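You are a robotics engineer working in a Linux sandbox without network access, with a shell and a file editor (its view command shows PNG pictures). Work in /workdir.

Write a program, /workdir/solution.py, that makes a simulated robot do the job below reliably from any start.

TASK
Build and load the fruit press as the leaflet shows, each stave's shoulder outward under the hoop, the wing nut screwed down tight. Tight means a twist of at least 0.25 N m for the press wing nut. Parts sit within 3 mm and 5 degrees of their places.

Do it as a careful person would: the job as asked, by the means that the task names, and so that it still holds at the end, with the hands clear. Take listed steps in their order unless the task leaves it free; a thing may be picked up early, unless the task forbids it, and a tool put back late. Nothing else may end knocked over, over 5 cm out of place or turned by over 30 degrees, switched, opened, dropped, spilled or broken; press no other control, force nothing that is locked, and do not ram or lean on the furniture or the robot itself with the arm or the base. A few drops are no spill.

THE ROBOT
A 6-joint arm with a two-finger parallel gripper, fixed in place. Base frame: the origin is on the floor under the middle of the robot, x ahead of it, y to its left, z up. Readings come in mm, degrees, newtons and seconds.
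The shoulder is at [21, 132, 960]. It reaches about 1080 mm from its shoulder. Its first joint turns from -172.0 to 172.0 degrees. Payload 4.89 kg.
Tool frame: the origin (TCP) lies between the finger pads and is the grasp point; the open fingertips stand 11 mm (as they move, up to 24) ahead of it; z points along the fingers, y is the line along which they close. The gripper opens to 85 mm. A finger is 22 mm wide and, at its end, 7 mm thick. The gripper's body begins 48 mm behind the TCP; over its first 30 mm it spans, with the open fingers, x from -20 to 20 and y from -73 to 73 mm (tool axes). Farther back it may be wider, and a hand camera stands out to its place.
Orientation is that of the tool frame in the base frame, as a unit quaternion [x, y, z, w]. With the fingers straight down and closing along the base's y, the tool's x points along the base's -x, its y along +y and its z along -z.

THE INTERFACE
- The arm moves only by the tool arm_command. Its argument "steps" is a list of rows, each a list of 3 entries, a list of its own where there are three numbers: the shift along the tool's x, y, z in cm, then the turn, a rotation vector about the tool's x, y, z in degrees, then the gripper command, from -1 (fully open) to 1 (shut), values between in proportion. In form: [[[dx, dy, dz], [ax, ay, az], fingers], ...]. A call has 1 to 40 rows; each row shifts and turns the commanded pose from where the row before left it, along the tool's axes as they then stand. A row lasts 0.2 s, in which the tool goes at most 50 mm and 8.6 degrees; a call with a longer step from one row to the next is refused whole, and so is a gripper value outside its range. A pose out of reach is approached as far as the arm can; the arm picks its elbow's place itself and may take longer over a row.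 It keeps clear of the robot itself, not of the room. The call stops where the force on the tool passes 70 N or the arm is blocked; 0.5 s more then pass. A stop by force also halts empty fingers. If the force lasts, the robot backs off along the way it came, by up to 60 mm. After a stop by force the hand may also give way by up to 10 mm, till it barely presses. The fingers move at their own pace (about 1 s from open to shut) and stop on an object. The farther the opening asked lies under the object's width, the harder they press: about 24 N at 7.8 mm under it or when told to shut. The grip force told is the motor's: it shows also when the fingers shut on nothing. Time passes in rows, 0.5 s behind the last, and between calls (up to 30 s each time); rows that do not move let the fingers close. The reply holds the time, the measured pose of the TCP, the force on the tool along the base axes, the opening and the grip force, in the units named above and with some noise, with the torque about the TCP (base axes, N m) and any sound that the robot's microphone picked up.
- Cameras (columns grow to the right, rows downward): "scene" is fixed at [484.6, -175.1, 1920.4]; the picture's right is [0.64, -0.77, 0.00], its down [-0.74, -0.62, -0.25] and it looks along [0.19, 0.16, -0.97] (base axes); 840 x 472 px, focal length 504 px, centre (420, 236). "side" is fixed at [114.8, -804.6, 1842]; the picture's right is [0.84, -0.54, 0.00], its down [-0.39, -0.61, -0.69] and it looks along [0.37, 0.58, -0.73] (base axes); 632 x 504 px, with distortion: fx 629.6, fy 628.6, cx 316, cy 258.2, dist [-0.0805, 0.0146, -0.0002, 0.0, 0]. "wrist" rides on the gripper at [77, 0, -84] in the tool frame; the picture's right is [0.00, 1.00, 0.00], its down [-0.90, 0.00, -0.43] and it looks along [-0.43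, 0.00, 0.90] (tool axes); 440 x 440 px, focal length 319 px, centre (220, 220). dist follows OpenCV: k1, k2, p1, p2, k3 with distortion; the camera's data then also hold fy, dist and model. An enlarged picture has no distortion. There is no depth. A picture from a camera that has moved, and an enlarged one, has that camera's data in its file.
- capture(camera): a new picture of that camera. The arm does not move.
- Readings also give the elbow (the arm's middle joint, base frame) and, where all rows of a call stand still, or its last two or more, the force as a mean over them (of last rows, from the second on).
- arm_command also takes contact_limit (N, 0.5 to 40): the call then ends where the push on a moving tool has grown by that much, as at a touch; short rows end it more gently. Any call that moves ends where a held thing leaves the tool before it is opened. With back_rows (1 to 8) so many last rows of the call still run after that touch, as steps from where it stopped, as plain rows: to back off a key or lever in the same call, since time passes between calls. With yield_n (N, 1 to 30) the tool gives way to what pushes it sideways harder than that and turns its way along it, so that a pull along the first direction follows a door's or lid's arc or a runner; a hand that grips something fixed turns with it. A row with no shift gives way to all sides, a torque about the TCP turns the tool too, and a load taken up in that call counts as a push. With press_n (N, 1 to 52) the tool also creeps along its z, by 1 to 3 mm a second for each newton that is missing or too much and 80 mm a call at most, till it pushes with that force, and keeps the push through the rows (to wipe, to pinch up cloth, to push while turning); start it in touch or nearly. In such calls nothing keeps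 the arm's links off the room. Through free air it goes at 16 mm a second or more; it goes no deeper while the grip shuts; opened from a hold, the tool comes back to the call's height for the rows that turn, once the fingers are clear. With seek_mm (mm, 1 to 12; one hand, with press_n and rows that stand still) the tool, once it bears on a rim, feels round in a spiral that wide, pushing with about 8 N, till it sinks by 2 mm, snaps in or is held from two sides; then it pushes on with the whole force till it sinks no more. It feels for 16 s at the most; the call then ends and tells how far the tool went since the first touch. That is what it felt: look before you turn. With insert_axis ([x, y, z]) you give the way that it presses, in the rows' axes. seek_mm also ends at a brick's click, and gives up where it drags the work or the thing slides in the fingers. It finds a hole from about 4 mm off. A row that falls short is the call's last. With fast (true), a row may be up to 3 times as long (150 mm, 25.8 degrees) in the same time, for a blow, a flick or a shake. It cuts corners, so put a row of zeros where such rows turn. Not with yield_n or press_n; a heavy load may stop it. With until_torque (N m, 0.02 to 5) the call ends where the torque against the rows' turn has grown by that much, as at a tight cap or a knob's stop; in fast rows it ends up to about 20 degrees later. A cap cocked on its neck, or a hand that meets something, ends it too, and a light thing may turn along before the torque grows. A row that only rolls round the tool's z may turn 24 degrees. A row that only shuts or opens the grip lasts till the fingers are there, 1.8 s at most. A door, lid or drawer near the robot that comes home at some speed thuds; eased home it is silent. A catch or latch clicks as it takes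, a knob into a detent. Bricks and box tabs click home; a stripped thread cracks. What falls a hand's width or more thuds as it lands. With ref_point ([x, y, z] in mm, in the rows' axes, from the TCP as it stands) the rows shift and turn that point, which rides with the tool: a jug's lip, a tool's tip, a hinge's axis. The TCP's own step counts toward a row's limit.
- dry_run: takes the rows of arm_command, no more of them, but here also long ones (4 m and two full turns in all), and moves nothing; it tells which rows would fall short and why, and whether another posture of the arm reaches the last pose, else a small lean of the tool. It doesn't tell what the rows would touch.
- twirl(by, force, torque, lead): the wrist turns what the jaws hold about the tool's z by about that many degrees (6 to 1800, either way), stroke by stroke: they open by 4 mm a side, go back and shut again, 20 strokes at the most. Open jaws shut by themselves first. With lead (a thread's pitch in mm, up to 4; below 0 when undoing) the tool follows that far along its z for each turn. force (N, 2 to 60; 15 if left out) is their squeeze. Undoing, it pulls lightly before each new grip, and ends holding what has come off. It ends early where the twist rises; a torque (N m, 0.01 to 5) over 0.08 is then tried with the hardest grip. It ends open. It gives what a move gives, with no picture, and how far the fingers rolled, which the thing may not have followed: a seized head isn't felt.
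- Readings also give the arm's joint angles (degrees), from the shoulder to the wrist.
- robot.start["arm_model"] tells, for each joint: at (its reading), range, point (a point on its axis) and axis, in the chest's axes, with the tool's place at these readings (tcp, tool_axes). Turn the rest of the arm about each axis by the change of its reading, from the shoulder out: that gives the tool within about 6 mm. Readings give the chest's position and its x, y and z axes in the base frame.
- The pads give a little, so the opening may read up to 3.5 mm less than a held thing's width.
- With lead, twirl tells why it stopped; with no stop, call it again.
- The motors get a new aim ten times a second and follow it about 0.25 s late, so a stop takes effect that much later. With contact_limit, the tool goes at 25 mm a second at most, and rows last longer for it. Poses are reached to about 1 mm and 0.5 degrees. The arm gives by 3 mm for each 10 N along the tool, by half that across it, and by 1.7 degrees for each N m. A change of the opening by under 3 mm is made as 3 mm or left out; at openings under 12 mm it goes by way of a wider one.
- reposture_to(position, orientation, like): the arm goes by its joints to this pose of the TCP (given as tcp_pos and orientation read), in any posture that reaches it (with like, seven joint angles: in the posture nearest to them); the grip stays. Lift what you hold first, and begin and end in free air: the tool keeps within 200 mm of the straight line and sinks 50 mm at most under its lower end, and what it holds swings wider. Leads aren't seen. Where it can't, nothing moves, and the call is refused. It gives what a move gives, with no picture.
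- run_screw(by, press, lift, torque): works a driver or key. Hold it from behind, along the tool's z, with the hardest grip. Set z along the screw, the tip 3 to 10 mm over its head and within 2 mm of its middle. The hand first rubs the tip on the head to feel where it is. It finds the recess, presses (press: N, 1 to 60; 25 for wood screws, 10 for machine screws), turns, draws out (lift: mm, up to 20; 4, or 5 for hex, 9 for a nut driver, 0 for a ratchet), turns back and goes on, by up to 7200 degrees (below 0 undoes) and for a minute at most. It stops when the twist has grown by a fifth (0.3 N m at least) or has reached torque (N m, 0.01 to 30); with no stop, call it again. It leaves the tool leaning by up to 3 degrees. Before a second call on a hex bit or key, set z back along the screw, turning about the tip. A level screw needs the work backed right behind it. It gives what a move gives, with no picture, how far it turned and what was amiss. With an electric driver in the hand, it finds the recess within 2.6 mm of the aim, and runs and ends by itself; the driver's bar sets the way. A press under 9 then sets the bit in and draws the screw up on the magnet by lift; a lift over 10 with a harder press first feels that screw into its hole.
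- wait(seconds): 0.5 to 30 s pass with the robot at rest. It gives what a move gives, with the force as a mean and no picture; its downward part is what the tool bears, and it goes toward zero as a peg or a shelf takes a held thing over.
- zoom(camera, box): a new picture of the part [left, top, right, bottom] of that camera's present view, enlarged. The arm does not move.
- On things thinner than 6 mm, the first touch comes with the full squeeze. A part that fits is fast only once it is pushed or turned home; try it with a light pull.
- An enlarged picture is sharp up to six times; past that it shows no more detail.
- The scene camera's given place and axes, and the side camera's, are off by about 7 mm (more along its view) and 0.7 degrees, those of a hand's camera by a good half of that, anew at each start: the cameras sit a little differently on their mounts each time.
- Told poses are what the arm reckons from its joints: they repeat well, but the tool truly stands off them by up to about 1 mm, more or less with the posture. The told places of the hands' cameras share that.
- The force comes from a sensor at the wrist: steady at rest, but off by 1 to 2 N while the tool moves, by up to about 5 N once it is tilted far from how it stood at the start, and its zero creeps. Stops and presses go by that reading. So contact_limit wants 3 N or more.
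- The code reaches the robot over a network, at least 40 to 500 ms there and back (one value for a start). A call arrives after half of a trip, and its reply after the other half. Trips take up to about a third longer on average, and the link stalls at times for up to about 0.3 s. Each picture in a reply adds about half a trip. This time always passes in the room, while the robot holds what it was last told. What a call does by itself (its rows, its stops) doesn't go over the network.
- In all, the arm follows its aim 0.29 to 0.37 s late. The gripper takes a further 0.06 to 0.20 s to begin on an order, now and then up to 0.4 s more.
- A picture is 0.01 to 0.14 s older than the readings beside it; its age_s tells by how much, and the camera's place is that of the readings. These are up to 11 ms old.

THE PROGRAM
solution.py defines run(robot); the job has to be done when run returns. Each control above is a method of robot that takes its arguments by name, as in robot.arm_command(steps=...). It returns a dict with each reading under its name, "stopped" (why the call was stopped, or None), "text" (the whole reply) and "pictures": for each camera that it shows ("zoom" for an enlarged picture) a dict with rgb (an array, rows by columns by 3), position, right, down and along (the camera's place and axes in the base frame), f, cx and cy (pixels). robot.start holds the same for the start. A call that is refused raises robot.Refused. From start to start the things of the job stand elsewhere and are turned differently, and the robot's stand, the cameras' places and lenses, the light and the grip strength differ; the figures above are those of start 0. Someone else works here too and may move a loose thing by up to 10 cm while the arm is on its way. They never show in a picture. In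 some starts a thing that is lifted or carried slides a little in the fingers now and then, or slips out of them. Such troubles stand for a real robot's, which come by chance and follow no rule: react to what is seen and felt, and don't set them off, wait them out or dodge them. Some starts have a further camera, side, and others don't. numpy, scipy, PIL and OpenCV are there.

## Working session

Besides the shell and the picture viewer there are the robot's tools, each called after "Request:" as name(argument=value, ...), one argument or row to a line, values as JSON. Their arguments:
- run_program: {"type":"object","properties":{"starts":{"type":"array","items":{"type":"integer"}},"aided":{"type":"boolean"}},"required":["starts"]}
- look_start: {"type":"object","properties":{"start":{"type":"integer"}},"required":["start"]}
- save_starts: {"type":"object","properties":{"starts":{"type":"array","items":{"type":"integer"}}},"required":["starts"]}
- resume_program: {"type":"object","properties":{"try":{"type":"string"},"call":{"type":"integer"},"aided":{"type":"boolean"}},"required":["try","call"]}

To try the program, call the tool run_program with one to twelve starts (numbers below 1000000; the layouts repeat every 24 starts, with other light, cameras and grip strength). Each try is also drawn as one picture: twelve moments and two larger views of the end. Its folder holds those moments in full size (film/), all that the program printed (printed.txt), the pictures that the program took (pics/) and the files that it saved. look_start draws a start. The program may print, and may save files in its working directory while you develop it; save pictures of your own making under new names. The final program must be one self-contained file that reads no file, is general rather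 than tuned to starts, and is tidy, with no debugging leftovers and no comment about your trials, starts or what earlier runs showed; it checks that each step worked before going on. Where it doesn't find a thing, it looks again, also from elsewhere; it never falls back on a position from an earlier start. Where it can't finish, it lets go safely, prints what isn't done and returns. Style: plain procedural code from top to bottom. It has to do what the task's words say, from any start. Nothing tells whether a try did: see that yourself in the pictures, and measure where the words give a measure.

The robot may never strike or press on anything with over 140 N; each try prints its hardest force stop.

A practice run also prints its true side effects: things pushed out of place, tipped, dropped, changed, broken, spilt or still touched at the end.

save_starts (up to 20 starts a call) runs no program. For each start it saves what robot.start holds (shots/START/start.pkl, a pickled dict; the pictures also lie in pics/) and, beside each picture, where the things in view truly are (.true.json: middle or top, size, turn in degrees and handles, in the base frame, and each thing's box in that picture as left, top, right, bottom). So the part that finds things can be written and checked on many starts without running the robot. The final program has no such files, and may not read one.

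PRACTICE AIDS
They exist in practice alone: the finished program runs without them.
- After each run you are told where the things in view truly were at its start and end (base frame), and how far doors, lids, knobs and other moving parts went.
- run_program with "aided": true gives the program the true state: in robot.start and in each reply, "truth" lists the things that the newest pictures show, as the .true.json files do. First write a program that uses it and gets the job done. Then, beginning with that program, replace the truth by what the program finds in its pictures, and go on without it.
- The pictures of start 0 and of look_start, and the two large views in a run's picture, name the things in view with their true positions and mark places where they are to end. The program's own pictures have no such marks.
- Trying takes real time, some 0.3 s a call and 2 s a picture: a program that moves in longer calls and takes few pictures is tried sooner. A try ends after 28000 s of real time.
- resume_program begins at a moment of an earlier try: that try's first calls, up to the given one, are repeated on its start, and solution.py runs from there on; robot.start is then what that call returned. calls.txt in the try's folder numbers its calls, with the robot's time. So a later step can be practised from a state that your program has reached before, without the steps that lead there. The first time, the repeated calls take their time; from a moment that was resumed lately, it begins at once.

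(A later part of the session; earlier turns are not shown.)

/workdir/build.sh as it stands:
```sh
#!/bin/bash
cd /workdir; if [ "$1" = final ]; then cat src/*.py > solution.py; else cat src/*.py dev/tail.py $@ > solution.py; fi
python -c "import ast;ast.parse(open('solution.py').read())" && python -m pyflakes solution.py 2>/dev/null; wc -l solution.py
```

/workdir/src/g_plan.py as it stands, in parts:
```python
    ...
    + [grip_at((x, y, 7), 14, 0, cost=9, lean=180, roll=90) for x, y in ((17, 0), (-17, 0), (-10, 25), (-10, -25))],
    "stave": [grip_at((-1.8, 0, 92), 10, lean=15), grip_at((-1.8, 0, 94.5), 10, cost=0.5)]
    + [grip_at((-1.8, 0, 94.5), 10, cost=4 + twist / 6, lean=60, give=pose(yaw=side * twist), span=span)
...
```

```bash
cd /workdir; cat src/i_steps.py | sed -n 1,330p
```

```text
# ---------------------------------------------------------------- taking and setting down

def holding(job):
    """Whether the fingers still hold the thing as they took it."""
    if job["held"] and abs(job["width"] - job["held"]["width"]) > max(4.0, job["held"]["width"] / 4):
        job["held"] = None
    return job["held"] is not None


def held_pose(job):
    return job["tool"] @ inverse(job["held"]["grip"])


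def borne_out(job, thing, view, least):
    """False where a picture shows the place that a thing should be in, but not the thing."""
    cover(job["things"], [view], thing)
    found = best_fit(thing["kind"], [thing["pose"]], [view], (2, 2, 1, 1, 1, 3), (3, 2, 1))
    return found["sights"] < 0.12 or found["score"] > least


def find_swing(job, start, view, pads):
    """Looks how far the held thing has swung round between the pads, so that it can be put down safely."""
    swung = [dict(start, pose=pads @ pose(pitch=angle) @ inverse(pads) @ start["pose"]) for angle in range(-84, 85, 7)]
    for thing in swung:
        fit(thing, [view], (1, 0.02, 4, 4, 4, 4), (16, 11, 8, 5, 3, 2), about=pads)
        judge(thing, [view])
    best = max(swung, key=lambda thing: thing["score"] * min(thing["sights"], 0.3))
    if best["score"] > 0.5:
        job["held"]["grip"] = inverse(best["pose"]) @ job["tool"]


def measure_held(job, pushed=False):
    """Looks by its ends how far the held thing has sunk, drooped or been pushed round.

    False where that doesn't fit the picture, unless the thing has often been put back already.
    """
    start = {"kind": job["held"]["kind"], "pose": held_pose(job)}
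    view = take_view(job, middle_of(start), SHAPES[start["kind"]]["radius"] + 15)
    points, normals, image = silhouette_edges(start, view)
    ends = (abs(normals[:, 1]) > 0.4) & in_sight(view, points)
    points, normals = apply(inverse(start["pose"]), points[ends]), normals[ends]
    pads, up = job["tool"] @ pose((0, 0, fingertip(job["width"]) - 8)), way_out(job["tool"])
    pads[:3, 0], pads[:3, 2] = np.cross(up, pads[:3, 1]), -up
    lever, scale = apply(inverse(pads), middle_of(start))[0], scale_at(view, middle_of(start))
    sag, droop = (0.3, 3.0) if pushed else (3.0, -np.copysign(3.0, lever) if abs(lever) > 8 else 0.02)
    slack = 3.0 if start["kind"] != "stave" else 0.8 if pushed else 1.8

    def edges(thing, _):
        return apply(thing["pose"], points), normals, image

    def match(thing):
        falls = find_edges(view, *edges(thing, view), slack * scale, max(2.0, 0.6 * scale))[1]
        return np.mean(np.minimum(falls / 0.15, 1))

    best, most = start, max(0.4, match(start) + 0.2) if len(points) > 3 else 1.0
    for down, about in ((0, 0), (2, 0), (4, 0), (0, 2), (2, 2), (0, -2 if pushed else 4)) if most < 1 else ():
        thing = dict(start, pose=pads @ pose((0, 0, down * sag), pitch=about * droop) @ inverse(pads) @ start["pose"])
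        fit(thing, [view], (0.02, 0.02, sag, 0.02, abs(droop), 0.02), (4, 2.5, 1.5, 1), edges, about=pads)
        if match(thing) > most and (middle_of(thing) - middle_of(start)) @ up < 4:
            best, most = thing, match(thing) + 0.05
    job["held"]["grip"] = inverse(best["pose"]) @ job["tool"]
    if borne_out(job, best, view, 0.62 if best["kind"] == "hoop" and in_press(job, best) else 0.45):
        return True
    find_swing(job, start, view, pads)
    return job["held"]["moves"] > 3


def trimmed(job, goal, point):
    """The goal, shifted by as much as a point that rides with the tool lags behind its aim."""
    return shifted(goal, (apply(job["aim"], point) - apply(job["tool"], point)).clip(-2, 2))


def still_there(job, thing, least):
    """Whether a new picture bears out a thing's pose. Of one thing, that is doubted only once."""
    if thing.get("doubted") or borne_out(job, thing, take_view(job), least):
        return True
    thing["doubted"] = True
    return False


def take(job, thing, plan):
    """Grips a thing, with a look before and after. False where it wasn't there, or isn't in the fingers as planned."""
    tool = plan["tool"]
    job["opening"] = plan["opening"]
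    if not (travel(job, column(job, tool, [80])[0]) and still_there(job, thing, thing["score"] / 2)):
        return False
    move(job, column(job, tool, (55, 35)), step=20)
    down = move(job, [trimmed(job, tool, ORIGIN)], step=5, contact_limit=5)
    depth = points_of(thing)[:, 2].max() - lowest_finger(job["tool"], job["width"])
    if down or depth > 4.5 and norm(job["tool"][:3, 3] - tool[:3, 3]) < 8 and move(job, column(job, job["aim"], [0.5])):
        set_grip(job, 0)
        miss = np.r_[(inverse(tool) @ job["tool"])[:3, 3], turn_between(tool, job["tool"])] * (1, 0, 1, 0, 1, 0)
        grip = nudged(plan["grip"], miss)
        if abs(job["width"] - plan["width"]) < 4:
            thing["pose"] = job["tool"] @ inverse(grip)
            if still_there(job, thing, min(0.45, 0.6 * thing["score"])):
                job["held"] = dict(plan, grip=grip, moves=thing.get("moves", 0) + 1)
                forget(job, thing)
                return True
        set_grip(job, plan["opening"])
    thing["missed"] = [*thing.get("missed", ()), tool[:3, 3]]
    move(job, column(job, job["aim"], (20, 50, 80)), step=20)
    return False


def let_go(job):
    """Opens the fingers a little and draws the hand up; gives the thing as it was left."""
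    thing = {"kind": job["held"]["kind"], "pose": held_pose(job), "moves": job["held"]["moves"], "score": 0.5}
    set_grip(job, min(FULLY_OPEN, job["width"] + RELEASE))
    job["held"] = None
    job["things"].append(thing)
    move(job, column(job, job["aim"], (8, 20, 40, 70, 100)), step=20)
    return thing


def let_tip(job):
    """Loosens the grip on a tilted thing and draws the hand back low, so that the upper finger tips it upright."""
    place = apply(held_pose(job), SHAPES[job["held"]["kind"]]["middle"])
    set_grip(job, job["width"] + RELEASE - 1)
    job["held"] = None
    low = shifted(job["aim"], -np.clip(lowest_finger(job["tool"], job["width"]) - job["table"] - 2, 0, 5) * UP)
    back = way_back(low)
    move(job, [shifted(low, 0.1 * back), shifted(low, 0.45 * back), shifted(low, back + 10 * UP)], step=2.5)
    move(job, [shifted(job["aim"], 100 * UP)], step=20)
    inspect(job, place, (-80, 0, 80), 300)


def lower(job, goal, entry):
    """Lowers the held thing till it bears. True where that is on the goal, and not on the rim of its entry."""
    tool = goal @ job["held"]["grip"]
    foot = inverse(job["held"]["grip"])[:3, 3]
    over = max(entry + 4, held_pose(job)[2, 3] - goal[2, 3] - 3)
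    if move(job, [trimmed(job, shifted(tool, over * UP), foot)], step=5, contact_limit=TOUCH):
        tool = trimmed(job, tool, foot)
        move(job, [shifted(tool, (entry + 3) * UP), shifted(tool, -15 * UP)], step=2, contact_limit=TOUCH)
    return holding(job) and held_pose(job)[2, 3] - goal[2, 3] < (9.0 if entry != THREAD_LEAD_IN else 3.5)


def waiting_pose(job, goal):
    """Where the held thing is measured before it goes in: over its goal, or a stave out where its foot shows."""
    frame = shifted(goal["pose"], (goal["entry"] + 12) * UP + goal["door"])
    tool = frame @ job["held"]["grip"]
    rise = lowest_safe(job, tool, 4, obstacles(job)) - tool[2, 3] if norm(goal["door"]) else 0
    return shifted(frame, max(0, rise) * UP)


def bring_over(job, goal):
    """Carries the held thing to where it waits for a goal and measures it. False where it is lost or can't go in.

    A hoop that has swung down on the way is levelled by leaning the hand, and measured anew.
    """
    for _ in range(5 if job["held"]["kind"] == "hoop" else 3):
        arrived = carry(job, waiting_pose(job, goal))
        if holding(job) and not arrived:
            move(job, column(job, job["aim"], [15]), step=10)
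        if not holding(job):
            break
        if measure_held(job, not arrived) or "place" not in goal:
            if arrived:
                return True
        elif job["held"]["kind"] != "hoop" or room_to_set(job, goal, job["held"], obstacles(job, *placed(job))) <= 0:
            break
    return False


def set_down(job, goal):
    """Carries the held thing to a goal and feels for its seat there. False where it finds none or is lost."""
    frame = goal["pose"]
    if norm(held_pose(job)[:3, 3] - frame[:3, 3]) < 6 and norm(turn_between(held_pose(job), frame)) < 8:
        move(job, [shifted(job["aim"], 4 * UP)])
        return holding(job) and lower(job, frame, 0.0)
    for ahead, aside in FEELERS if bring_over(job, goal) else ():
        if goal["threaded"] and lean_of(frame @ job["held"]["grip"]) > 3:
            break
        along = np.cross((frame @ job["held"]["grip"])[:3, 1], UP)
        if lower(job, shifted(frame, ahead * along + aside * np.cross(UP, along)), goal["entry"]):
            return True
        if holding(job):
            back = waiting_pose(job, goal) @ job["held"]["grip"]
            raised = shifted(job["aim"], max(5, back[2, 3] - job["aim"][2, 3]) * UP)
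            move(job, [raised, shifted(back, (raised[2, 3] - back[2, 3]) * UP)], step=10)
        if not holding(job) or not measure_held(job, True) and "place" in goal:
            break
    return False


def lower_blind(job):
    """Lowers the hand straight down till what it holds bears on something."""
    move(job, [shifted(job["aim"], (job["table"] + 10 - job["aim"][2, 3]) * UP)], step=5, contact_limit=4)


def put_aside(job):
    """Sets the held thing on a free spot of the table, as upright as it can; or else lets it go where it bears."""
    held, points = job["held"], obstacles(job)
    thing = {"kind": held["kind"], "pose": held_pose(job)}
    attitudes = [pose(), *(tipping_attitude(held, lean) for lean in (55, 40, 20, 0)),
                 laid_flat(job, thing["kind"], thing["pose"])]
    spots = (spot for attitude in attitudes if attitude is not None for spot in free_spots(job, thing, attitude))
    spot = next((spot for spot in spots if room_to_set(job, spot, held, points) > 8), None)
    if not (spot and set_down(job, spot)) and holding(job):
        lower_blind(job)
    return let_go(job) if holding(job) else None


def drag(job, thing, tool, shift):
    """Presses the shut fingers on a fallen thing, draws it over the table and looks for it anew."""
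    job["opening"] = 0
    travel(job, column(job, tool, [60])[0])
    move(job, column(job, tool, [20]), step=20)
    if not move(job, [shifted(tool, -12 * UP)], step=3, contact_limit=TOUCH):
        move(job, [job["aim"]] * 4 + [shifted(job["aim"], shift)], step=3, press_n=6)
        job["aim"] = job["tool"]
        move(job, [shifted(job["aim"], 8 * UP + 12 * shift / norm(shift))], step=5)
    move(job, column(job, job["aim"], (20, 50, 80)), step=20)
    thing["pose"] = shifted(thing["pose"], shift)
    inspect(job, middle_of(thing), (-80, 0, 80), 300)


def lie_in_basket(job, block):
    """How far from the spindle a block lies, the way toward that, and how far it is turned from a lower block."""
    across = apply(inverse(block["pose"]), job["press"][:3, 3])[1]
    inward = np.copysign(1, across) * direction(heading(block["pose"][:3, 1]))
    return abs(across), inward, wrapped(heading(inward) - heading(job["press"][:3, 0]), 180)


def lies_awry(job, thing):
    """Whether a thing is a block that lies flat on the boards, too far out or too askew for the fingers."""
    distance, _, skew = lie_in_basket(job, thing)
    return (thing["kind"] == "block" and in_press(job, thing) and stands(thing) and (distance > 22.5 or abs(skew) > 9)
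            and thing["pose"][2, 3] - job["press"][2, 3] < SHOULDER + 3 and not lying_over(job, thing))


def push_in(job, block):
    """Straddles the spindle with open fingers, pushes a block up to it with one of them and turns it into line."""
    distance, inward, skew = lie_in_basket(job, block)
    place = np.r_[job["press"][:2, 3], block["pose"][2, 3] + 16 + fingertip(FULLY_OPEN)] + 0.6 * inward
    tool = min((tool_pose(place, heading(inward) + side) for side in (-90, 90)),
               key=lambda tool: abs(wrapped(posture(job["arm"], tool)["roll"] + skew / 2)))
    job["opening"] = FULLY_OPEN
    travel(job, column(job, tool, [60])[0])
    move(job, column(job, tool, [25]), step=20)
    if move(job, [trimmed(job, tool, ORIGIN)], step=3, contact_limit=5):
        job["opening"], pressed = 72, shifted(job["aim"], 6 * inward)
        move(job, [pressed, pressed] + round_spindle(job, pressed, skew), step=3, contact_limit=10)
        set_grip(job, 75.5)
        block["pose"] = round_spindle(job, shifted(block["pose"], (distance - 18.7) * inward), skew)[-1]
    move(job, column(job, job["aim"], (20, 50, 80)), step=20)


def look_for_fallen(job, grip):
    """Looks for a part that has slipped out of a grip, and whether it has upset the press."""
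    below, lost = np.r_[job["tool"][:2, 3], job["table"] + 45], job["tool"] @ inverse(grip["grip"])
    if job["width"] > 3:
        lower_blind(job)
        set_grip(job, min(FULLY_OPEN, job["width"] + RELEASE))
    move(job, column(job, job["aim"], (20, 60, 100)), step=20)
    inspect(job, below, (-80, 0, 80), 330)
    if norm(below - job["press"][:3, 3]) < 150:
        check_press(job)
    if short_of(job, [grip["kind"]]):
        survey(job)
    for thing in job["things"]:
        if thing["kind"] == grip["kind"] and is_loose(thing):
            name_top(thing, lost)


def carry_out(job, thing, plan):
    """Takes a thing to the plan's goal and checks it there."""
    if not take(job, thing, plan):
        if thing["score"] < 0.55:
            look_anew(job, thing)
        return
    if not in_press(job, thing) and not (thing["kind"] == "stave" and stands(thing)):
        slide_out(job)
    goal = plan["goal"]
    seated = goal["threaded"] and on_spindle(job, thing) or set_down(job, goal)
    if not seated or goal["threaded"] and not start_nut(job):
        if not (holding(job) and put_aside(job)):
            look_for_fallen(job, plan)
        elif "place" in goal:
            check_press(job)
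    elif goal["threaded"]:
        job["tight"] = screw_down(job)
        job["things"].append(dict(thing, place=goal["place"], pose=goal["pose"]))
    elif goal["tilted"]:
        let_tip(job)
    else:
        thing = let_go(job)
        if "place" in goal:
            thing.update(place=goal["place"], goal=goal["pose"], pose=goal["pose"])
            check_place(job, thing)


# ---------------------------------------------------------------- checking the press

def near_enough(thing, limit, angle=4.5):
    """Whether a part lies on its goal, to within a distance and an angle."""
    error = middle_of(thing) - apply(thing["goal"], SHAPES[thing["kind"]]["middle"])
    return norm(error[:2]) < limit and error[2] < 4 and norm(turn_between(thing["goal"], thing["pose"])) < angle


def fit_in_place(thing, views, fresh):
    """The pose near its goal that the views bear out best for a part. A stave may lean, or stand high if it is new."""
    name, goal = thing["kind"], thing["goal"]
    spread = STACKED if name != "stave" else POCKETED if fresh else SEATED
    found = best_fit(name, [goal], views, spread, (4, 3, 2, 1.5, 1))
    if name == "stave" and found["score"] < 0.75:
        leaning = best_fit(name, [goal @ pose(pitch=lean) for lean in (-6, -3, 3, 6)], views, SEATED, (2, 1.5, 1))
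        return leaning if leaning["score"] > found["score"] + 0.1 else found
    if name not in ("stave", "hoop") and found["sights"] >= 0.5 and found["score"] < (0.75 if fresh else 0.5):
        guesses = [goal @ pose((x, y, 0), yaw) for x in (-5, 5) for y in (-5, 5) for yaw in (-12, 0, 12)]
        return max(found, best_fit(name, guesses, views, STACKED, (7, 5, 3, 2, 1.5, 1)), key=score_of)
    return found


def in_place(job, thing, views, fresh):
    """Checks that the views show a part at its goal, or it counts as loose; an earlier one must be clearly off."""
    cover(job["things"], views, thing)
    name, slack = thing["kind"], thing.get("slack", 0)
    found = dict(fit_in_place(thing, views, fresh), goal=thing["goal"])
    if fresh:
        limit = 2.6 if name in ("stave", "hoop") or thing["moves"] > 3 else 2.3 if name == "block" else 1.8
        least, angle = (0.2, 4.5) if name == "hoop" else (0.5, 3.5)
        there = found["score"] > least and near_enough(found, limit + slack, angle)
    else:
        there = near_enough(found, 2.8 + slack) if found["score"] > 0.6 else found["score"] > 0.25 or name == "stave"
    if not there and found["sights"] >= (0.5 if fresh else 1.0):
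        thing.update(found, left=thing.pop("place"))
```

```bash
cd /workdir; cat src/i_steps.py | sed -n 330,610p; cat src/h_look.py
```

```text
        thing.update(found, left=thing.pop("place"))


def placed(job):
    """The parts in their places, in the order of the leaflet."""
    return [thing for step in STEPS for thing in job["things"] if thing.get("place", [None])[0] == step]


def check_parts(job, views, fresh):
    """Checks the parts that have just gone in, and those others that the views show."""
    for thing in placed(job)[::-1]:
        in_place(job, thing, views, any(thing is other for other in fresh))


def check_place(job, thing):
    """Looks at a part that has just been set in the press; at the staves, once they all stand."""
    if thing["kind"] != "stave":
        check_parts(job, press_views(job, middle_of(thing)[2] - job["press"][2, 3], (-50, 50)), [thing])
    elif thing["place"][0] not in steps_to_do(job):
        check_press(job)


def check_press(job):
    """Looks from all round whether the parts are still in their places, above all those of the latest step."""
    views, parts = inspect_press(job), placed(job)
    check_parts(job, views, [thing for thing in parts if thing["place"][0] == parts[-1]["place"][0]])


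# ---------------------------------------------------------------- the wing nut

def round_spindle(job, tool, angle):
    """Poses that take the tool round the spindle by an angle, clockwise as seen from above."""
    parts = np.linspace(0, angle, int(abs(angle) / 4.7) + 2)[1:]
    return [job["press"] @ pose(yaw=-part) @ inverse(job["press"]) @ tool for part in parts]


def stroke(job):
    """Presses on the nut and turns it as far as the wrist goes. False where the twist rises first."""
    angle = STROKE_END - posture(job["arm"], job["tool"])["roll"]
    return move(job, round_spindle(job, job["aim"], angle), press_n=6, until_torque=0.15)


def start_nut(job):
    """Turns the held nut on to the thread, and tries with a light pull whether it has caught."""
    for _ in range(3):
        if not stroke(job) and holding(job):
            move(job, round_spindle(job, job["aim"], STROKE_START - posture(job["arm"], job["tool"])["roll"]))
        move(job, [shifted(job["aim"], 3 * UP)])
        if not move(job, [shifted(job["aim"], 25 * UP)], step=1, contact_limit=8):
            return holding(job)
        if not (holding(job) and set_down(job, job["held"]["goal"])):
            break
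    return False


def grip_anew(job):
    """Lets go of the nut, turns back over its wings by half a turn and grips it again."""
    tool = tool_pose((*job["press"][:2, 3], job["tool"][2, 3]), heading(job["tool"][:3, 0]))
    set_grip(job, job["held"]["width"] + 10)
    job["aim"] = job["tool"]
    raised = shifted(job["aim"], 28 * UP)
    move(job, [raised, raised, round_spindle(job, raised, -90)[-1], shifted(tool, 28 * UP)], step=15)
    move(job, [trimmed(job, tool, ORIGIN)], step=5, contact_limit=TOUCH)
    set_grip(job, 0)


def tighten(job):
    """Turns on degree by degree till the nut bears the twist wanted."""
    for _ in range(20):
        move(job, round_spindle(job, job["aim"], 1.0))
        if job["twist"] > TIGHT:
            return True
    return False


def screw_down(job):
    """Screws the started nut down on the blocks, tightens it and lets go. False where it isn't tight."""
    top, tight = job["tool"][2, 3], False
    for _ in range(24):
        if posture(job["arm"], job["tool"])["roll"] > STROKE_END - 90:
            grip_anew(job)
        tight = holding(job) and not stroke(job) and tighten(job)
        if tight or not holding(job):
            break
    down = top - job["tool"][2, 3]
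    set_grip(job, job["width"] + 14)
    job["held"], job["aim"] = None, job["tool"]
    move(job, column(job, job["aim"], (10, 30, 60)), step=20)
    return tight and down > 6


# ---------------------------------------------------------------- the leaflet's steps

def filled(job, step):
    """The numbers of a step's places that hold their part."""
    return [thing["place"][1] for thing in placed(job) if thing["place"][0] == step]


def steps_to_do(job):
    return [step for step, (_, _, places) in STEPS.items() if len(filled(job, step)) < len(places)]


def built_over(job):
    """The parts in their places that belong to steps after the first one that is still to do."""
    steps = list(STEPS)
    return [thing for thing in placed(job) if steps.index(thing["place"][0]) > steps.index(steps_to_do(job)[0])]


def open_goals(job, step):
    """The goals for the places of a step that are still empty."""
    name, entry, places = STEPS[step]
    done, goals = filled(job, step), []
    for index, place in enumerate(places):
        if index in done:
            continue
        frame, turns = job["press"] @ pose(*place), [0]
        goal = make_goal(frame, 0.5, entry=entry, place=(step, index))
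        if name == "stave":
            before, after = ((index + side) % len(places) in done for side in (-1, 1))
            goal.update(cost=1.5 - 0.7 * (before or after), facing=0.4 * (before - after) * frame[:3, 1],
                        door=30 * frame[:3, 0])
        elif name == "wing nut":
            tool = frame @ tool_pose(ORIGIN)
            turn = posture(job["arm"], tool)["roll"] - STROKE_START
            turns = [turn, turn + 180]
            goal.update(cost=5, facing=-5 * (pose(yaw=turn) @ tool)[:3, 0], threaded=True)
        elif name in ("hoop", "block"):
            turns = [0, 180]
            goal.update(door=70 * UP * (name == "hoop"))
        goals += [dict(goal, pose=frame @ pose(yaw=turn)) for turn in turns]
    return goals


def plan_aside(job, thing, *ignored):
    """A plan that stands a thing on a free spot, or else lays it there on its side."""
    plan = plan_move(job, thing, free_spots(job, thing, pose()), *ignored)
    if plan or stands(thing):
        return plan
    attitude = pose(roll=NUT_ON_SIDE) if thing["pose"][2, 2] < -0.9 else laid_flat(job, thing["kind"], thing["pose"])
    spots = free_spots(job, thing, attitude)
    for spot in spots:
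        spot["cost"] += 4 * spot["pose"][:3, 2] @ direction(heading(spot["pose"][:3, 3])) + 4
    return plan_righting(job, thing, *ignored) or plan_move(job, thing, spots, *ignored)


def movable(job, thing):
    """The other parts that may be moved for a thing's sake."""
    return [other for other in [*filter(is_loose, job["things"]), *built_over(job)] if other is not thing]


def lying_over(job, thing, goal=None):
    """The uppermost movable part that lies on a thing in the press, or in its place at a goal; or None."""
    level = goal["pose"][2, 3] if goal else middle_of(thing)[2] + 5
    outline_points = KDTree(points_of(dict(thing, pose=goal["pose"]) if goal else thing)[:, :2])
    above = [other for other in movable(job, thing) if in_press(job, other) and middle_of(other)[2] > level
             and np.sum(outline_points.query(points_of(other)[:, :2])[0] < 1.5) > 8]
    return max(above, key=lambda other: middle_of(other)[2], default=None)


def in_the_way(job, plan, others):
    """Those of the others that leave the hand no room to carry out a plan."""
    return [other for other in others if room_to_take(job, plan, points_of(other))[0] <= ROOM_TO_TAKE
            or room_to_set(job, plan["goal"], plan, points_of(other)) <= LEAST_GAP]


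def make_way(job, thing, goals, depth=0):
    """A thing to set aside, with its plan: the one that can't be put in as it stands, or one in its way."""
    if upper := lying_over(job, thing):
        return make_way(job, upper, [], depth)
    others = movable(job, thing)
    wish = plan_move(job, thing, goals, *others)
    crowded = wish and any(room_to_set(job, wish["goal"], wish, points_of(other)) <= LEAST_GAP for other in others)
    if not (crowded or wish and thing.get("moves", 0) > 1) and (plan := plan_aside(job, thing)):
        return thing, plan
    if in_press(job, thing):
        others += [other for other in placed(job) if other["place"][0] == steps_to_do(job)[0] and other is not thing]
    wish = wish or plan_aside(job, thing, *others)
    for other in in_the_way(job, wish, others) if wish and depth < 2 else ():
        if study(job, other) and (found := make_way(job, other, [], depth + 1))[1]:
            return found
    return thing, None


def free_up(job, thing, goals):
    """Rights a thing that can't be put in as it lies, moves it into the open, or clears the way to it."""
    moved, plan = make_way(job, thing, goals)
    if plan:
        carry_out(job, moved, plan)
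    elif is_known(job, thing) and not in_press(job, thing) and (plan := plan_drag(job, thing)):
        drag(job, thing, *plan)


def clear_round_press(job):
    """Sets aside those parts that the hand could not take once the basket stands."""
    basket = np.vstack([apply(job["press"] @ pose(*place), SHAPES[name]["surface"])
                        for name, _, places in list(STEPS.values())[:4] for place in places])

    def hemmed_in(thing):
        return (thing["kind"] in ("block", "wing nut") and norm(middle_of(thing) - job["press"][:3, 3]) < 200
                and all(room_to_take(job, grip, basket)[0] <= 5 for grip in grips_for(job, thing) if grip["cost"] < 3))

    for _ in range(6):
        thing = next(filter(hemmed_in, job["things"]), None)
        if thing and study(job, thing):
            free_up(job, thing, [])


def next_part(job, name):
    """The loose part of a kind to take next: the uppermost in the press, else the nearest that gave no trouble."""
    def order(thing):
        if in_press(job, thing):
            return 0, -middle_of(thing)[2]
        return 1 + thing.get("tries", 0), norm(middle_of(thing) - job["press"][:3, 3])

    return min((thing for thing in job["things"] if thing["kind"] == name and is_loose(thing)), key=order, default=None)


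def work_on(job, step, thing):
    """Makes one try at putting a part in a place of a step, or at clearing the way for that."""
    goals = open_goals(job, step) if thing["pose"][2, 2] > 0.95 else []
    for goal in goals:
        goal["cost"] += norm(goal["pose"][:3, 3] - thing["pose"][:3, 3]) / (5 if in_press(job, thing) else 200)
    free = sorted((goal for goal in goals if not lying_over(job, thing, goal)), key=lambda goal: goal["cost"])
    plan = not lying_over(job, thing) and plan_move(job, thing, free)
    vacant = "left" in thing and all(other["place"] != thing["left"] for other in placed(job))
    thing["tries"] = thing.get("tries", 0) + 1
    hard = built_over(job) or not plan or thing["tries"] > 3
    if lies_awry(job, thing) and thing["tries"] % 3 == 1:
        push_in(job, thing)
    elif vacant and hard and near_enough(thing, 2.8 if thing["tries"] < 6 else 3.6):
        thing.update(place=thing["left"], slack=1.0)
    elif plan:
        carry_out(job, thing, plan)
    elif goals and not free and not in_press(job, thing):
        free_up(job, lying_over(job, thing, goals[0]), [])
    elif thing["tries"] > 1 or next_part(job, thing["kind"]) is thing:
        free_up(job, thing, free)
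    plain_to_see = in_press(job, thing) and thing["score"] > 0.6
    if is_known(job, thing) and is_loose(thing) and thing["tries"] > 3 and not plain_to_see:
        look_anew(job, thing)


def build(job):
    """Keeps working on the first step that has an empty place, till none is left or one won't come right."""
    tries, surveys = Counter(), Counter()
    while steps := steps_to_do(job):
        step, (name, _, places) = steps[0], STEPS[steps[0]]
        if tries[step] > 20 + 5 * len(places) or surveys[step] > 5:
            return
        if name == "stave" and not tries[step]:
            clear_round_press(job)
        tries[step] += 1
        thing = next_part(job, name)
        if not thing:
            surveys[step] += 1
            survey(job, (0, 40, -40)[surveys[step] % 3])
            inspect_press(job)
        elif study(job, thing):
            work_on(job, step, thing)


def run(robot):
    job = {"robot": robot, "arm": measure_arm(robot.start), "frame": np.eye(4), "opening": FULLY_OPEN,
           "cast": np.zeros(2), "things": [], "held": None, "tight": False, "chance": np.random.default_rng(0)}
    take_reading(job, robot.start)
    job["aim"] = job["tool"]
    try:
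        if find_press(job):
            survey(job)
            if short_of(job, GRIPS):
                survey(job, 40)
            build(job)
    except robot.Refused as refusal:
        print("The robot refused a call:", refusal)
        job["aim"] = job["tool"]
    if job["held"]:
        lower_blind(job)
        let_go(job)
    move(job, column(job, job["aim"], [80]))
    undone = steps_to_do(job) + ([] if job["tight"] else ["tightening the nut"])
    print("Not done: " + ", ".join(undone) + "." if undone else "The press is built and loaded, and its nut is tight.")


# ---------------------------------------------------------------- looking round

def find_base(job, height, yaw):
    """Finds the red base with the hand at a height and a yaw, and the table's colour round the base."""
    move(job, column(job, job["aim"], [height - job["aim"][2, 3]]))
    job["mount"], views = np.zeros(6), []
    for row in ([(590, 170), (620, 0), (590, -170)], [(480, -420), (450, 0), (480, 420)]):
        for x, y in row:
            move(job, swing_path(job["arm"], job["aim"], tool_pose((x, y, height), yaw)))
            views.append(take_view(job))
        low = np.array([400, -600, height - 650])
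        volume = evidence(views, [view["colours"]["red"] for view in views], low, low + (700, 1200, 400), 10.0) ** 2
        radii = norm(np.stack(np.mgrid[-12:13, -12:13], axis=-1)) * 10
        disc = np.where(radii < 92, 1.0, -0.5 * (radii < 120)) / np.sum(radii < 92)
        response = cv2.filter2D(np.ascontiguousarray(volume), -1, disc)
        if response.max() > 0.4:
            break
    else:
        return None
    top = low + 10 * np.array(np.unravel_index(response.argmax(), response.shape))
    ring = top + [radius * direction(angle) for radius in range(130, 260, 8) for angle in range(0, 360, 3)] - 45 * UP
    tints = np.vstack([sample(log_colours(view["rgb"]), project(view, ring))[in_sight(view, ring), :2]
                       for view in views])
    job["cast"] = np.median(tints, axis=0)
    for radius in (0.1, 0.05, 0.03):
        job["cast"] = np.median(tints[norm(tints - job["cast"]) < radius], axis=0)
    views = [prepare_view(job, view) for view in views]
    guesses = [pose(top - 45 * UP, yaw) for yaw in range(0, 360, 30)]
    return best_fit("base", guesses, views, (30, 30, 30, 0.01, 0.01, 20), (20, 14, 9, 6, 4))


def red_limbs(frame, views):
    """How red the views are where the base would have its feet and its spout in a pose."""
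    points = SHAPES["base"]["surface"]
    points = apply(frame, points[norm(points[:, :2]) > 100])
    return np.mean(np.concatenate([sample(view["colours"]["red"], project(view, points))[in_sight(view, points)]
                                   for view in views]))


def fit_base(job, base, views):
    """Fits the base's pose and the error of the camera's mount. Gives the share of its edges that fit."""
    spread, fits = (20, 20, 20, 0.01, 0.01, 5), []
    rough = fit(base, views, spread, (12, 8, 6, 4, 3), mount=job["mount"])
    for yaw in range(0, 180, 6):
        turned = dict(base, pose=base["pose"] @ pose(yaw=yaw))
        for view in views:
            view["camera"] = nudged(view["told"], rough)
        mount = fit(turned, views, spread, (3, 2, 2, 1.5, 1, 1, 0.7, 0.7), top_edges, rough)
        match = np.mean([find_edges(view, *top_edges(turned, view), 2, 2)[1] > 0.15 for view in views])
        fits.append((match, turned["pose"], mount))
    match, frame, job["mount"] = max(fits, key=lambda one: one[0])
    base["pose"] = max(frame, frame @ pose(yaw=180), key=lambda one: red_limbs(one, views))
    return match


def note_press(job, base):
    job["table"], job["press"] = base["pose"][2, 3], base["pose"] @ pose(FLOOR_OVER_TABLE * UP)
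    job["things"] = [base, {"kind": "spindle", "pose": job["press"]}]


def calibrate(job, base):
    """Measures the base from all sides and squares the working frame with it. False where its edges don't fit."""
    note_press(job, base)
    top, views = apply(base["pose"], 55 * UP), []
    for side, distance, slant, aside in ((100, 300, 25, 0), (0, 360, 25, 120), (0, 380, 6, 0), (0, 290, 25, 0),
                                         (0, 310, 48, 0), (0, 360, 25, -120), (-80, 300, 25, 0), (-155, 300, 25, 0)):
        look_from(job, top + (0, aside, 0), side, distance, slant)
        views.append(take_view(job, top, 115))
    match = fit_base(job, base, views)
    skew = wrapped(heading(base["pose"][:3, 0]), 90)
    base["pose"] = turn_frame(job, skew if match > 0.7 and abs(skew) < 35 else 0) @ base["pose"]
    note_press(job, base)
    return match > 0.7


def find_press(job):
    """Finds the base where the scene camera looks and measures it; if need be with a second look."""
    scene, height = job["robot"].start["pictures"]["scene"], job["tool"][2, 3]
    eye, along = np.array(scene["position"]), np.array(scene["along"])
    turn_frame(job, heading(eye + along * (height - 400 - eye[2]) / along[2]))
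    for yaw in (0, 25):
        base = find_base(job, height, yaw)
        if base and calibrate(job, base):
            return True
    return False


def survey(job, side=0.0):
    """Looks over the whole table from a side, and notes what is on it."""
    middle, views = np.r_[job["press"][:2, 3], job["table"]], []
    for x, turn, row in ((-70, 20, range(-520, 601, 220)), (170, -20, range(580, -521, -220))):
        for y in row:
            look_from(job, middle + (x, y, 0), side + turn, 440)
            views.append(take_view(job))
    low, high = middle + (-330, -750, 0), middle + (460, 800, 190)
    if "edges" not in job:
        map_table(job, views, low, high)
    look_again(job, views, low + 2 * UP, high, 8)


def inspect(job, place, sides=(-50, 50), distance=280, slant=CAMERA_TILT):
    """Looks at a place from near by."""
    target, views = np.r_[place[:2], max(place[2], job["table"] + 25)], []
    for side in sides:
        look_from(job, target, side, distance, slant)
        views.append(take_view(job))
    low = np.r_[place[:2] - 170, job["table"] + 2]
    look_again(job, views, low, low + (340, 340, 190), 3)
    return views


def press_views(job, height, sides):
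    target, views = apply(job["press"], height * UP), []
    for side in sides:
        look_from(job, target, side, 270)
        views.append(take_view(job, target, 110))
    return views


def inspect_press(job):
    """Looks into the press from all round, for parts that lie loose in it."""
    views, low = press_views(job, 70, (-140, -45, 45, 140)), np.r_[job["press"][:2, 3] - 80, job["table"] + 30]
    look_again(job, views, low, low + (160, 160, 170), 3)
    if filled(job, "the staves") and short_of(job, ["block"]):
        search_basket(job, views)
    if short_of(job, ["wing nut"]):
        search_spindle(job, views)
    return views


def look_anew(job, thing):
    """Forgets a thing that may be other than it seems, and looks for it afresh."""
    forget(job, thing)
    if in_press(job, thing):
        inspect_press(job)
    else:
        inspect(job, middle_of(thing), (-80, 0, 80), 330)


def study(job, thing):
    """Looks at a thing before it is taken, and from more sides if it has tumbled. False where it isn't there."""
    if in_press(job, thing):
        inspect_press(job)
    elif stands(thing):
        inspect(job, middle_of(thing))
    if is_known(job, thing) and not (stands(thing) or in_press(job, thing)):
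        inspect(job, middle_of(thing), (-125, -45, 45, 125), 240, 38)
    return is_known(job, thing)
```

```bash
cd /workdir; cp -r src dev/src_bak11; sed -i 's/"stave": \[grip_at((-1.8, 0, 92), 10, lean=15)/"stave": [grip_at((-1.8, 0, 92), 10, lean=0)/' src/g_plan.py; ./build.sh; cd dev; timeout 550 python mock.py 30 2>&1 | tail -8; cd ..; ./build.sh final; diff solution.py dev/final_076.py; cp solution.py dev/final_080.py
```

```text
2221 solution.py
30 [] 65s rows 2581 {'look': 25.0, 'go': 25.0, 'down': 7.8, 'leave': 0.0} [] 
    pu(118/200 r40 g2) pu(73/87 r41 g2) bo(114/200 r44 g2) bo(76/187 r55 g2) wi*ASIDE*(11/12 r15 g10) st(65/70 r30 g13) st(41/117 r37 g17) st(7/70 r28 g16) st(26/69 r23 g17) st(7/69 r47 g14) st(47/70 r24 g17) st(44/69 r41 g17) st(7/69 r42 g17) st(7/70 r37 g17) st(7/69 r48 g17) ho(156/255 r40 g25) bl(142/200 r38 g2) bl(151/200 r36 g2) bl(69/166 r37 g3) bl(109/200 r47 g3) wi(160/200 r36 g12)
2142 solution.py
989c989
<     "stave": [grip_at((-1.8, 0, 92), 10, lean=0), grip_at((-1.8, 0, 94.5), 10, cost=0.5)]
---
>     "stave": [grip_at((-1.8, 0, 92), 10, lean=15), grip_at((-1.8, 0, 94.5), 10, cost=0.5)]
```

Request:
run_program(
  starts=[138,139,140,141,142,143,144,147,150,153,156,158],
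  aided=false,
)

```text
start 138: the program ran to its end; ended at 1503 s after 557 calls; force stops 0; side effects: none; picture: runs/080_start138/film.png
truly, at the start (base frame, mm): oak stave middle [1001.0, 179.0, 792.0], turned 28.0 degrees; oak stave middle [939.0, 79.0, 792.0], turned -97.0 degrees; oak stave middle [831.0, -114.0, 792.0], turned -127.0 degrees; oak stave middle [874.0, 118.0, 792.0], turned 125.0 degrees; oak stave middle [624.0, 57.0, 792.0], turned 40.0 degrees; oak stave middle [738.0, 144.0, 792.0], turned 142.0 degrees; oak stave middle [951.0, 442.0, 792.0], turned 35.0 degrees; oak stave middle [720.0, 544.0, 792.0], turned -80.0 degrees; oak stave middle [964.0, 325.0, 792.0], turned 123.0 degrees; oak stave middle [928.0, 18.0, 792.0], turned 19.0 degrees; pulp bundle middle [628.0, 365.0, 771.0], turned 177.0 degrees; half-moon board middle [743.0, 301.0, 747.0], turned -97.0 degrees; pulp bundle middle [686.0, 112.0, 771.0], turned 2.0 degrees; half-moon board middle [737.0, 434.0, 747.0], turned -111.0 degrees; press block middle [816.0, -190.0, 751.0], turned -33.0 degrees; press block middle [808.0, -340.0, 751.0], turned 72.0 degrees
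truly, at the end (base frame, mm): oak stave middle [848.0, 52.0, 834.0], turned 54.0 degrees; oak stave middle [871.0, -20.0, 835.0], turned -18.0 degrees; oak stave middle [810.0, -64.0, 835.0], turned -90.0 degrees; oak stave middle [773.0, -52.0, 835.0], turned -126.0 degrees; oak stave middle [750.0, 20.0, 834.0], turned 162.0 degrees; oak stave middle [749.0, -20.0, 834.0], turned -162.0 degrees; oak stave middle [871.0, 20.0, 834.0], turned 18.0 degrees; oak stave middle [810.0, 64.0, 834.0], turned 90.0 degrees; oak stave middle [773.0, 52.0, 835.0], turned 126.0 degrees; oak stave middle [848.0, -52.0, 834.0], turned -54.0 degrees; pulp bundle middle [810.0, 30.0, 813.0], turned 90.0 degrees; half-moon board middle [810.0, -31.0, 851.0], turned -90.0 degrees; pulp bundle middle [811.0, -30.0, 813.0], turned -91.0 degrees; half-moon board middle [811.0, 31.0, 851.0], turned 90.0 degrees; press block middle [832.0, 1.0, 869.0], turned -90.0 degrees; press block middle [812.0, -21.0, 891.0], turned 180.0 degrees
The press is built and loaded, and its nut is tight.

start 139: the simulator could not run this start; take another

start 140: the simulator could not run this start; take another

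start 141: the program ran to its end; ended at 1633 s after 565 calls; force stops 0; side effects: none; picture: runs/080_start141/film.png
truly, at the start (base frame, mm): oak stave middle [821.0, 78.0, 792.0], turned 69.0 degrees; oak stave middle [601.0, -3.0, 792.0], turned -35.0 degrees; oak stave middle [578.0, 70.0, 792.0], turned 91.0 degrees; oak stave middle [760.0, -205.0, 792.0], turned 14.0 degrees; oak stave middle [1017.0, 219.0, 792.0], turned 112.0 degrees; oak stave middle [772.0, 58.0, 792.0], turned -130.0 degrees; oak stave middle [608.0, -49.0, 792.0], turned 83.0 degrees; oak stave middle [884.0, 80.0, 792.0], turned -64.0 degrees; oak stave middle [658.0, 186.0, 792.0], turned -89.0 degrees; oak stave middle [952.0, 320.0, 792.0], turned -148.0 degrees; pulp bundle middle [628.0, 278.0, 771.0], turned -180.0 degrees; half-moon board middle [729.0, 199.0, 747.0], turned -174.0 degrees; pulp bundle middle [769.0, 465.0, 771.0], turned -154.0 degrees; half-moon board middle [630.0, 424.0, 747.0], turned 136.0 degrees; press block middle [954.0, -141.0, 751.0], turned -92.0 degrees; press block middle [722.0, -272.0, 751.0], turned 180.0 degrees
truly, at the end (base frame, mm): oak stave middle [760.0, 14.0, 835.0], turned 90.0 degrees; oak stave middle [699.0, -69.0, 834.0], turned -162.0 degrees; oak stave middle [821.0, -69.0, 834.0], turned -18.0 degrees; oak stave middle [798.0, 2.0, 834.0], turned 54.0 degrees; oak stave middle [798.0, -102.0, 835.0], turned -54.0 degrees; oak stave middle [723.0, 2.0, 834.0], turned 126.0 degrees; oak stave middle [699.0, -30.0, 834.0], turned 162.0 degrees; oak stave middle [821.0, -31.0, 834.0], turned 18.0 degrees; oak stave middle [723.0, -102.0, 834.0], turned -126.0 degrees; oak stave middle [760.0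, -114.0, 834.0], turned -90.0 degrees; pulp bundle middle [761.0, -21.0, 813.0], turned 90.0 degrees; half-moon board middle [760.0, -19.0, 851.0], turned 89.0 degrees; pulp bundle middle [759.0, -79.0, 813.0], turned -90.0 degrees; half-moon board middle [761.0, -81.0, 851.0], turned -90.0 degrees; press block middle [782.0, -50.0, 869.0], turned -90.0 degrees; press block middle [739.0, -50.0, 869.0], turned -90.0 degrees
The press is built and loaded, and its nut is tight.

start 142: the simulator could not run this start; take another

start 143: the simulator could not run this start; take another

start 144: the program ran to its end; ended at 1692 s after 623 calls; force stops 0; side effects: none; picture: runs/080_start144/film.png
truly, at the start (base frame, mm): oak stave middle [899.0, -43.0, 792.0], turned -165.0 degrees; oak stave middle [1042.0, 223.0, 792.0], turned 26.0 degrees; oak stave middle [627.0, 238.0, 792.0], turned -121.0 degrees; oak stave middle [741.0, 394.0, 792.0], turned -116.0 degrees; oak stave middle [951.0, 198.0, 792.0], turned -75.0 degrees; oak stave middle [685.0, 235.0, 792.0], turned 98.0 degrees; oak stave middle [599.0, 295.0, 792.0], turned -109.0 degrees; oak stave middle [890.0, 425.0, 792.0], turned -161.0 degrees; oak stave middle [589.0, 352.0, 792.0], turned 65.0 degrees; oak stave middle [948.0, -17.0, 792.0], turned 33.0 degrees; pulp bundle middle [624.0, 27.0, 771.0], turned 57.0 degrees; half-moon board middle [698.0, 309.0, 747.0], turned -98.0 degrees; pulp bundle middle [655.0, 130.0, 771.0], turned 116.0 degrees; half-moon board middle [669.0, 455.0, 747.0], turned -172.0 degrees; press block middle [616.0, -421.0, 751.0], turned 158.0 degrees; press block middle [599.0, -81.0, 751.0], turned 13.0 degrees
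truly, at the end (base frame, mm): oak stave middle [821.0, -69.0, 834.0], turned -18.0 degrees; oak stave middle [760.0, -114.0, 834.0], turned -90.0 degrees; oak stave middle [760.0, 14.0, 835.0], turned 90.0 degrees; oak stave middle [699.0, -69.0, 835.0], turned -162.0 degrees; oak stave middle [798.0, -101.0, 835.0], turned -54.0 degrees; oak stave middle [797.0, 2.0, 834.0], turned 54.0 degrees; oak stave middle [722.0, 2.0, 834.0], turned 126.0 degrees; oak stave middle [722.0, -101.0, 834.0], turned -126.0 degrees; oak stave middle [699.0, -30.0, 834.0], turned 162.0 degrees; oak stave middle [821.0, -30.0, 834.0], turned 18.0 degrees; pulp bundle middle [761.0, -20.0, 813.0], turned 89.0 degrees; half-moon board middle [760.0, -80.0, 851.0], turned -90.0 degrees; pulp bundle middle [760.0, -79.0, 813.0], turned -90.0 degrees; half-moon board middle [760.0, -18.0, 851.0], turned 90.0 degrees; press block middle [760.0, -28.0, 891.0], turned -180.0 degrees; press block middle [739.0, -48.0, 869.0], turned 90.0 degrees
The press is built and loaded, and its nut is tight.

start 147: the simulator could not run this start; take another

start 150: the program ran to its end; ended at 1499 s after 541 calls; force stops 0; side effects: none; picture: runs/080_start150/film.png
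truly, at the start (base frame, mm): oak stave middle [775.0, 474.0, 792.0], turned 14.0 degrees; oak stave middle [651.0, -35.0, 792.0], turned 30.0 degrees; oak stave middle [670.0, 17.0, 792.0], turned -72.0 degrees; oak stave middle [824.0, 409.0, 792.0], turned -136.0 degrees; oak stave middle [920.0, 16.0, 792.0], turned -100.0 degrees; oak stave middle [994.0, 195.0, 792.0], turned 61.0 degrees; oak stave middle [979.0, 303.0, 792.0], turned -175.0 degrees; oak stave middle [963.0, 22.0, 792.0], turned -5.0 degrees; oak stave middle [855.0, 457.0, 792.0], turned -100.0 degrees; oak stave middle [642.0, 64.0, 792.0], turned -71.0 degrees; pulp bundle middle [743.0, 117.0, 771.0], turned -82.0 degrees; half-moon board middle [730.0, 285.0, 747.0], turned -90.0 degrees; pulp bundle middle [724.0, 209.0, 771.0], turned -91.0 degrees; half-moon board middle [721.0, 353.0, 747.0], turned -84.0 degrees; press block middle [676.0, -360.0, 751.0], turned 132.0 degrees; press block middle [644.0, -112.0, 751.0], turned 86.0 degrees
truly, at the end (base frame, mm): oak stave middle [773.0, -102.0, 834.0], turned -126.0 degrees; oak stave middle [848.0, 2.0, 834.0], turned 54.0 degrees; oak stave middle [871.0, -70.0, 835.0], turned -18.0 degrees; oak stave middle [750.0, -70.0, 834.0], turned -162.0 degrees; oak stave middle [871.0, -31.0, 834.0], turned 18.0 degrees; oak stave middle [810.0, 14.0, 835.0], turned 90.0 degrees; oak stave middle [749.0, -30.0, 835.0], turned 161.0 degrees; oak stave middle [847.0, -102.0, 834.0], turned -54.0 degrees; oak stave middle [773.0, 2.0, 834.0], turned 126.0 degrees; oak stave middle [810.0, -114.0, 835.0], turned -90.0 degrees; pulp bundle middle [810.0, -79.0, 813.0], turned -90.0 degrees; half-moon board middle [810.0, -20.0,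 851.0], turned 91.0 degrees; pulp bundle middle [810.0, -21.0, 813.0], turned 89.0 degrees; half-moon board middle [809.0, -81.0, 851.0], turned -90.0 degrees; press block middle [810.0, -71.0, 891.0], turned 180.0 degrees; press block middle [790.0, -49.0, 869.0], turned 90.0 degrees
The press is built and loaded, and its nut is tight.

start 153: the program ran to its end; ended at 1469 s after 516 calls; force stops 0; side effects: none; picture: runs/080_start153/film.png
truly, at the start (base frame, mm): oak stave middle [889.0, 62.0, 792.0], turned -167.0 degrees; oak stave middle [921.0, 443.0, 792.0], turned 165.0 degrees; oak stave middle [642.0, 364.0, 792.0], turned -138.0 degrees; oak stave middle [801.0, 57.0, 792.0], turned -98.0 degrees; oak stave middle [833.0, 432.0, 792.0], turned -79.0 degrees; oak stave middle [918.0, 155.0, 792.0], turned -52.0 degrees; oak stave middle [743.0, 87.0, 792.0], turned -52.0 degrees; oak stave middle [921.0, 300.0, 792.0], turned -136.0 degrees; oak stave middle [609.0, -69.0, 792.0], turned -94.0 degrees; oak stave middle [907.0, 19.0, 792.0], turned 71.0 degrees; pulp bundle middle [629.0, 89.0, 771.0], turned -7.0 degrees; half-moon board middle [647.0, 287.0, 747.0], turned -73.0 degrees; pulp bundle middle [621.0, 190.0, 771.0], turned -85.0 degrees; half-moon board middle [715.0, 445.0, 747.0], turned 99.0 degrees; press block middle [847.0, -200.0, 751.0], turned 120.0 degrees; press block middle [586.0, -203.0, 751.0], turned -113.0 degrees
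truly, at the end (base frame, mm): oak stave middle [760.0, 14.0, 835.0], turned 90.0 degrees; oak stave middle [722.0, -102.0, 834.0], turned -126.0 degrees; oak stave middle [699.0, -31.0, 834.0], turned 162.0 degrees; oak stave middle [798.0, 1.0, 835.0], turned 54.0 degrees; oak stave middle [700.0, -70.0, 834.0], turned -162.0 degrees; oak stave middle [760.0, -114.0, 835.0], turned -90.0 degrees; oak stave middle [821.0, -31.0, 834.0], turned 18.0 degrees; oak stave middle [723.0, 2.0, 834.0], turned 126.0 degrees; oak stave middle [820.0, -70.0, 834.0], turned -18.0 degrees; oak stave middle [798.0, -102.0, 834.0], turned -54.0 degrees; pulp bundle middle [759.0, -21.0, 813.0], turned 90.0 degrees; half-moon board middle [759.0, -19.0, 851.0], turned 90.0 degrees; pulp bundle middle [760.0, -80.0, 813.0], turned -91.0 degrees; half-moon board middle [760.0, -81.0, 851.0], turned -90.0 degrees; press block middle [781.0, -50.0, 869.0], turned 90.0 degrees; press block middle [739.0, -49.0, 869.0], turned -90.0 degrees
The press is built and loaded, and its nut is tight.

start 156: the program ran to its end; ended at 1866 s after 623 calls; force stops 0; side effects: none; picture: runs/080_start156/film.png
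truly, at the start (base frame, mm): oak stave middle [928.0, 227.0, 792.0], turned -127.0 degrees; oak stave middle [637.0, 289.0, 792.0], turned -16.0 degrees; oak stave middle [787.0, 370.0, 792.0], turned -173.0 degrees; oak stave middle [868.0, 30.0, 792.0], turned -77.0 degrees; oak stave middle [558.0, -254.0, 792.0], turned 155.0 degrees; oak stave middle [875.0, 306.0, 792.0], turned -113.0 degrees; oak stave middle [846.0, -80.0, 792.0], turned -17.0 degrees; oak stave middle [780.0, -54.0, 792.0], turned 104.0 degrees; oak stave middle [850.0, 217.0, 792.0], turned 34.0 degrees; oak stave middle [820.0, 282.0, 792.0], turned 32.0 degrees; pulp bundle middle [582.0, -74.0, 771.0], turned -152.0 degrees; half-moon board middle [650.0, 193.0, 747.0], turned 69.0 degrees; pulp bundle middle [641.0, 53.0, 771.0], turned 60.0 degrees; half-moon board middle [625.0, 368.0, 747.0], turned 66.0 degrees; press block middle [707.0, -571.0, 751.0], turned 171.0 degrees; press block middle [596.0, -660.0, 751.0], turned -148.0 degrees
truly, at the end (base frame, mm): oak stave middle [710.0, -86.0, 835.0], turned 90.0 degrees; oak stave middle [672.0, -98.0, 835.0], turned 126.0 degrees; oak stave middle [649.0, -170.0, 834.0], turned -162.0 degrees; oak stave middle [747.0, -98.0, 834.0], turned 54.0 degrees; oak stave middle [770.0, -170.0, 834.0], turned -18.0 degrees; oak stave middle [649.0, -130.0, 834.0], turned 162.0 degrees; oak stave middle [771.0, -130.0, 834.0], turned 18.0 degrees; oak stave middle [672.0, -202.0, 834.0], turned -126.0 degrees; oak stave middle [747.0, -202.0, 834.0], turned -54.0 degrees; oak stave middle [710.0, -214.0, 835.0], turned -90.0 degrees; pulp bundle middle [710.0, -120.0, 813.0], turned 91.0 degrees; half-moon board middle [710.0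, -120.0, 851.0], turned 91.0 degrees; pulp bundle middle [709.0, -179.0, 813.0], turned -90.0 degrees; half-moon board middle [709.0, -181.0, 851.0], turned -90.0 degrees; press block middle [710.0, -171.0, 891.0], turned 180.0 degrees; press block middle [710.0, -128.0, 891.0], turned 179.0 degrees
The press is built and loaded, and its nut is tight.

start 158: the program ran to its end; ended at 1528 s after 513 calls; force stops 0; side effects: none; picture: runs/080_start158/film.png
truly, at the start (base frame, mm): oak stave middle [655.0, -631.0, 792.0], turned 122.0 degrees; oak stave middle [326.0, -340.0, 792.0], turned 164.0 degrees; oak stave middle [329.0, -477.0, 792.0], turned 167.0 degrees; oak stave middle [148.0, -593.0, 792.0], turned 74.0 degrees; oak stave middle [509.0, -323.0, 792.0], turned -109.0 degrees; oak stave middle [593.0, -567.0, 792.0], turned -48.0 degrees; oak stave middle [514.0, -716.0, 792.0], turned -79.0 degrees; oak stave middle [413.0, -705.0, 792.0], turned 23.0 degrees; oak stave middle [677.0, -485.0, 792.0], turned -15.0 degrees; oak stave middle [374.0, -520.0, 792.0], turned -25.0 degrees; pulp bundle middle [453.0, -658.0, 771.0], turned -139.0 degrees; half-moon board middle [453.0, -355.0, 747.0], turned -126.0 degrees; pulp bundle middle [398.0, -408.0, 771.0], turned 51.0 degrees; half-moon board middle [496.0, -219.0, 747.0], turned -57.0 degrees; press block middle [-83.0, -797.0, 751.0], turned -58.0 degrees; press block middle [-165.0, -920.0, 751.0], turned 48.0 degrees
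truly, at the end (base frame, mm): oak stave middle [233.0, -614.0, 834.0], turned 153.0 degrees; oak stave middle [261.0, -586.0, 834.0], turned 117.0 degrees; oak stave middle [301.0, -581.0, 834.0], turned 81.0 degrees; oak stave middle [335.0, -599.0, 834.0], turned 45.0 degrees; oak stave middle [227.0, -654.0, 834.0], turned -171.0 degrees; oak stave middle [281.0, -707.0, 834.0], turned -99.0 degrees; oak stave middle [319.0, -700.0, 834.0], turned -63.0 degrees; oak stave middle [354.0, -634.0, 834.0], turned 9.0 degrees; oak stave middle [245.0, -688.0, 835.0], turned -135.0 degrees; oak stave middle [347.0, -672.0, 834.0], turned -27.0 degrees; pulp bundle middle [269.0, -665.0, 813.0], turned -135.0 degrees; half-moon board middle [312.0, -621.0, 851.0], turned 45.0 degrees; pulp bundle middle [310.0, -622.0, 813.0], turned 45.0 degrees; half-moon board middle [269.0, -665.0, 851.0], turned -136.0 degrees; press block middle [305.0, -659.0, 869.0], turned 44.0 degrees; press block middle [305.0, -628.0, 891.0], turned 135.0 degrees
The press is built and loaded, and its nut is tight.
```

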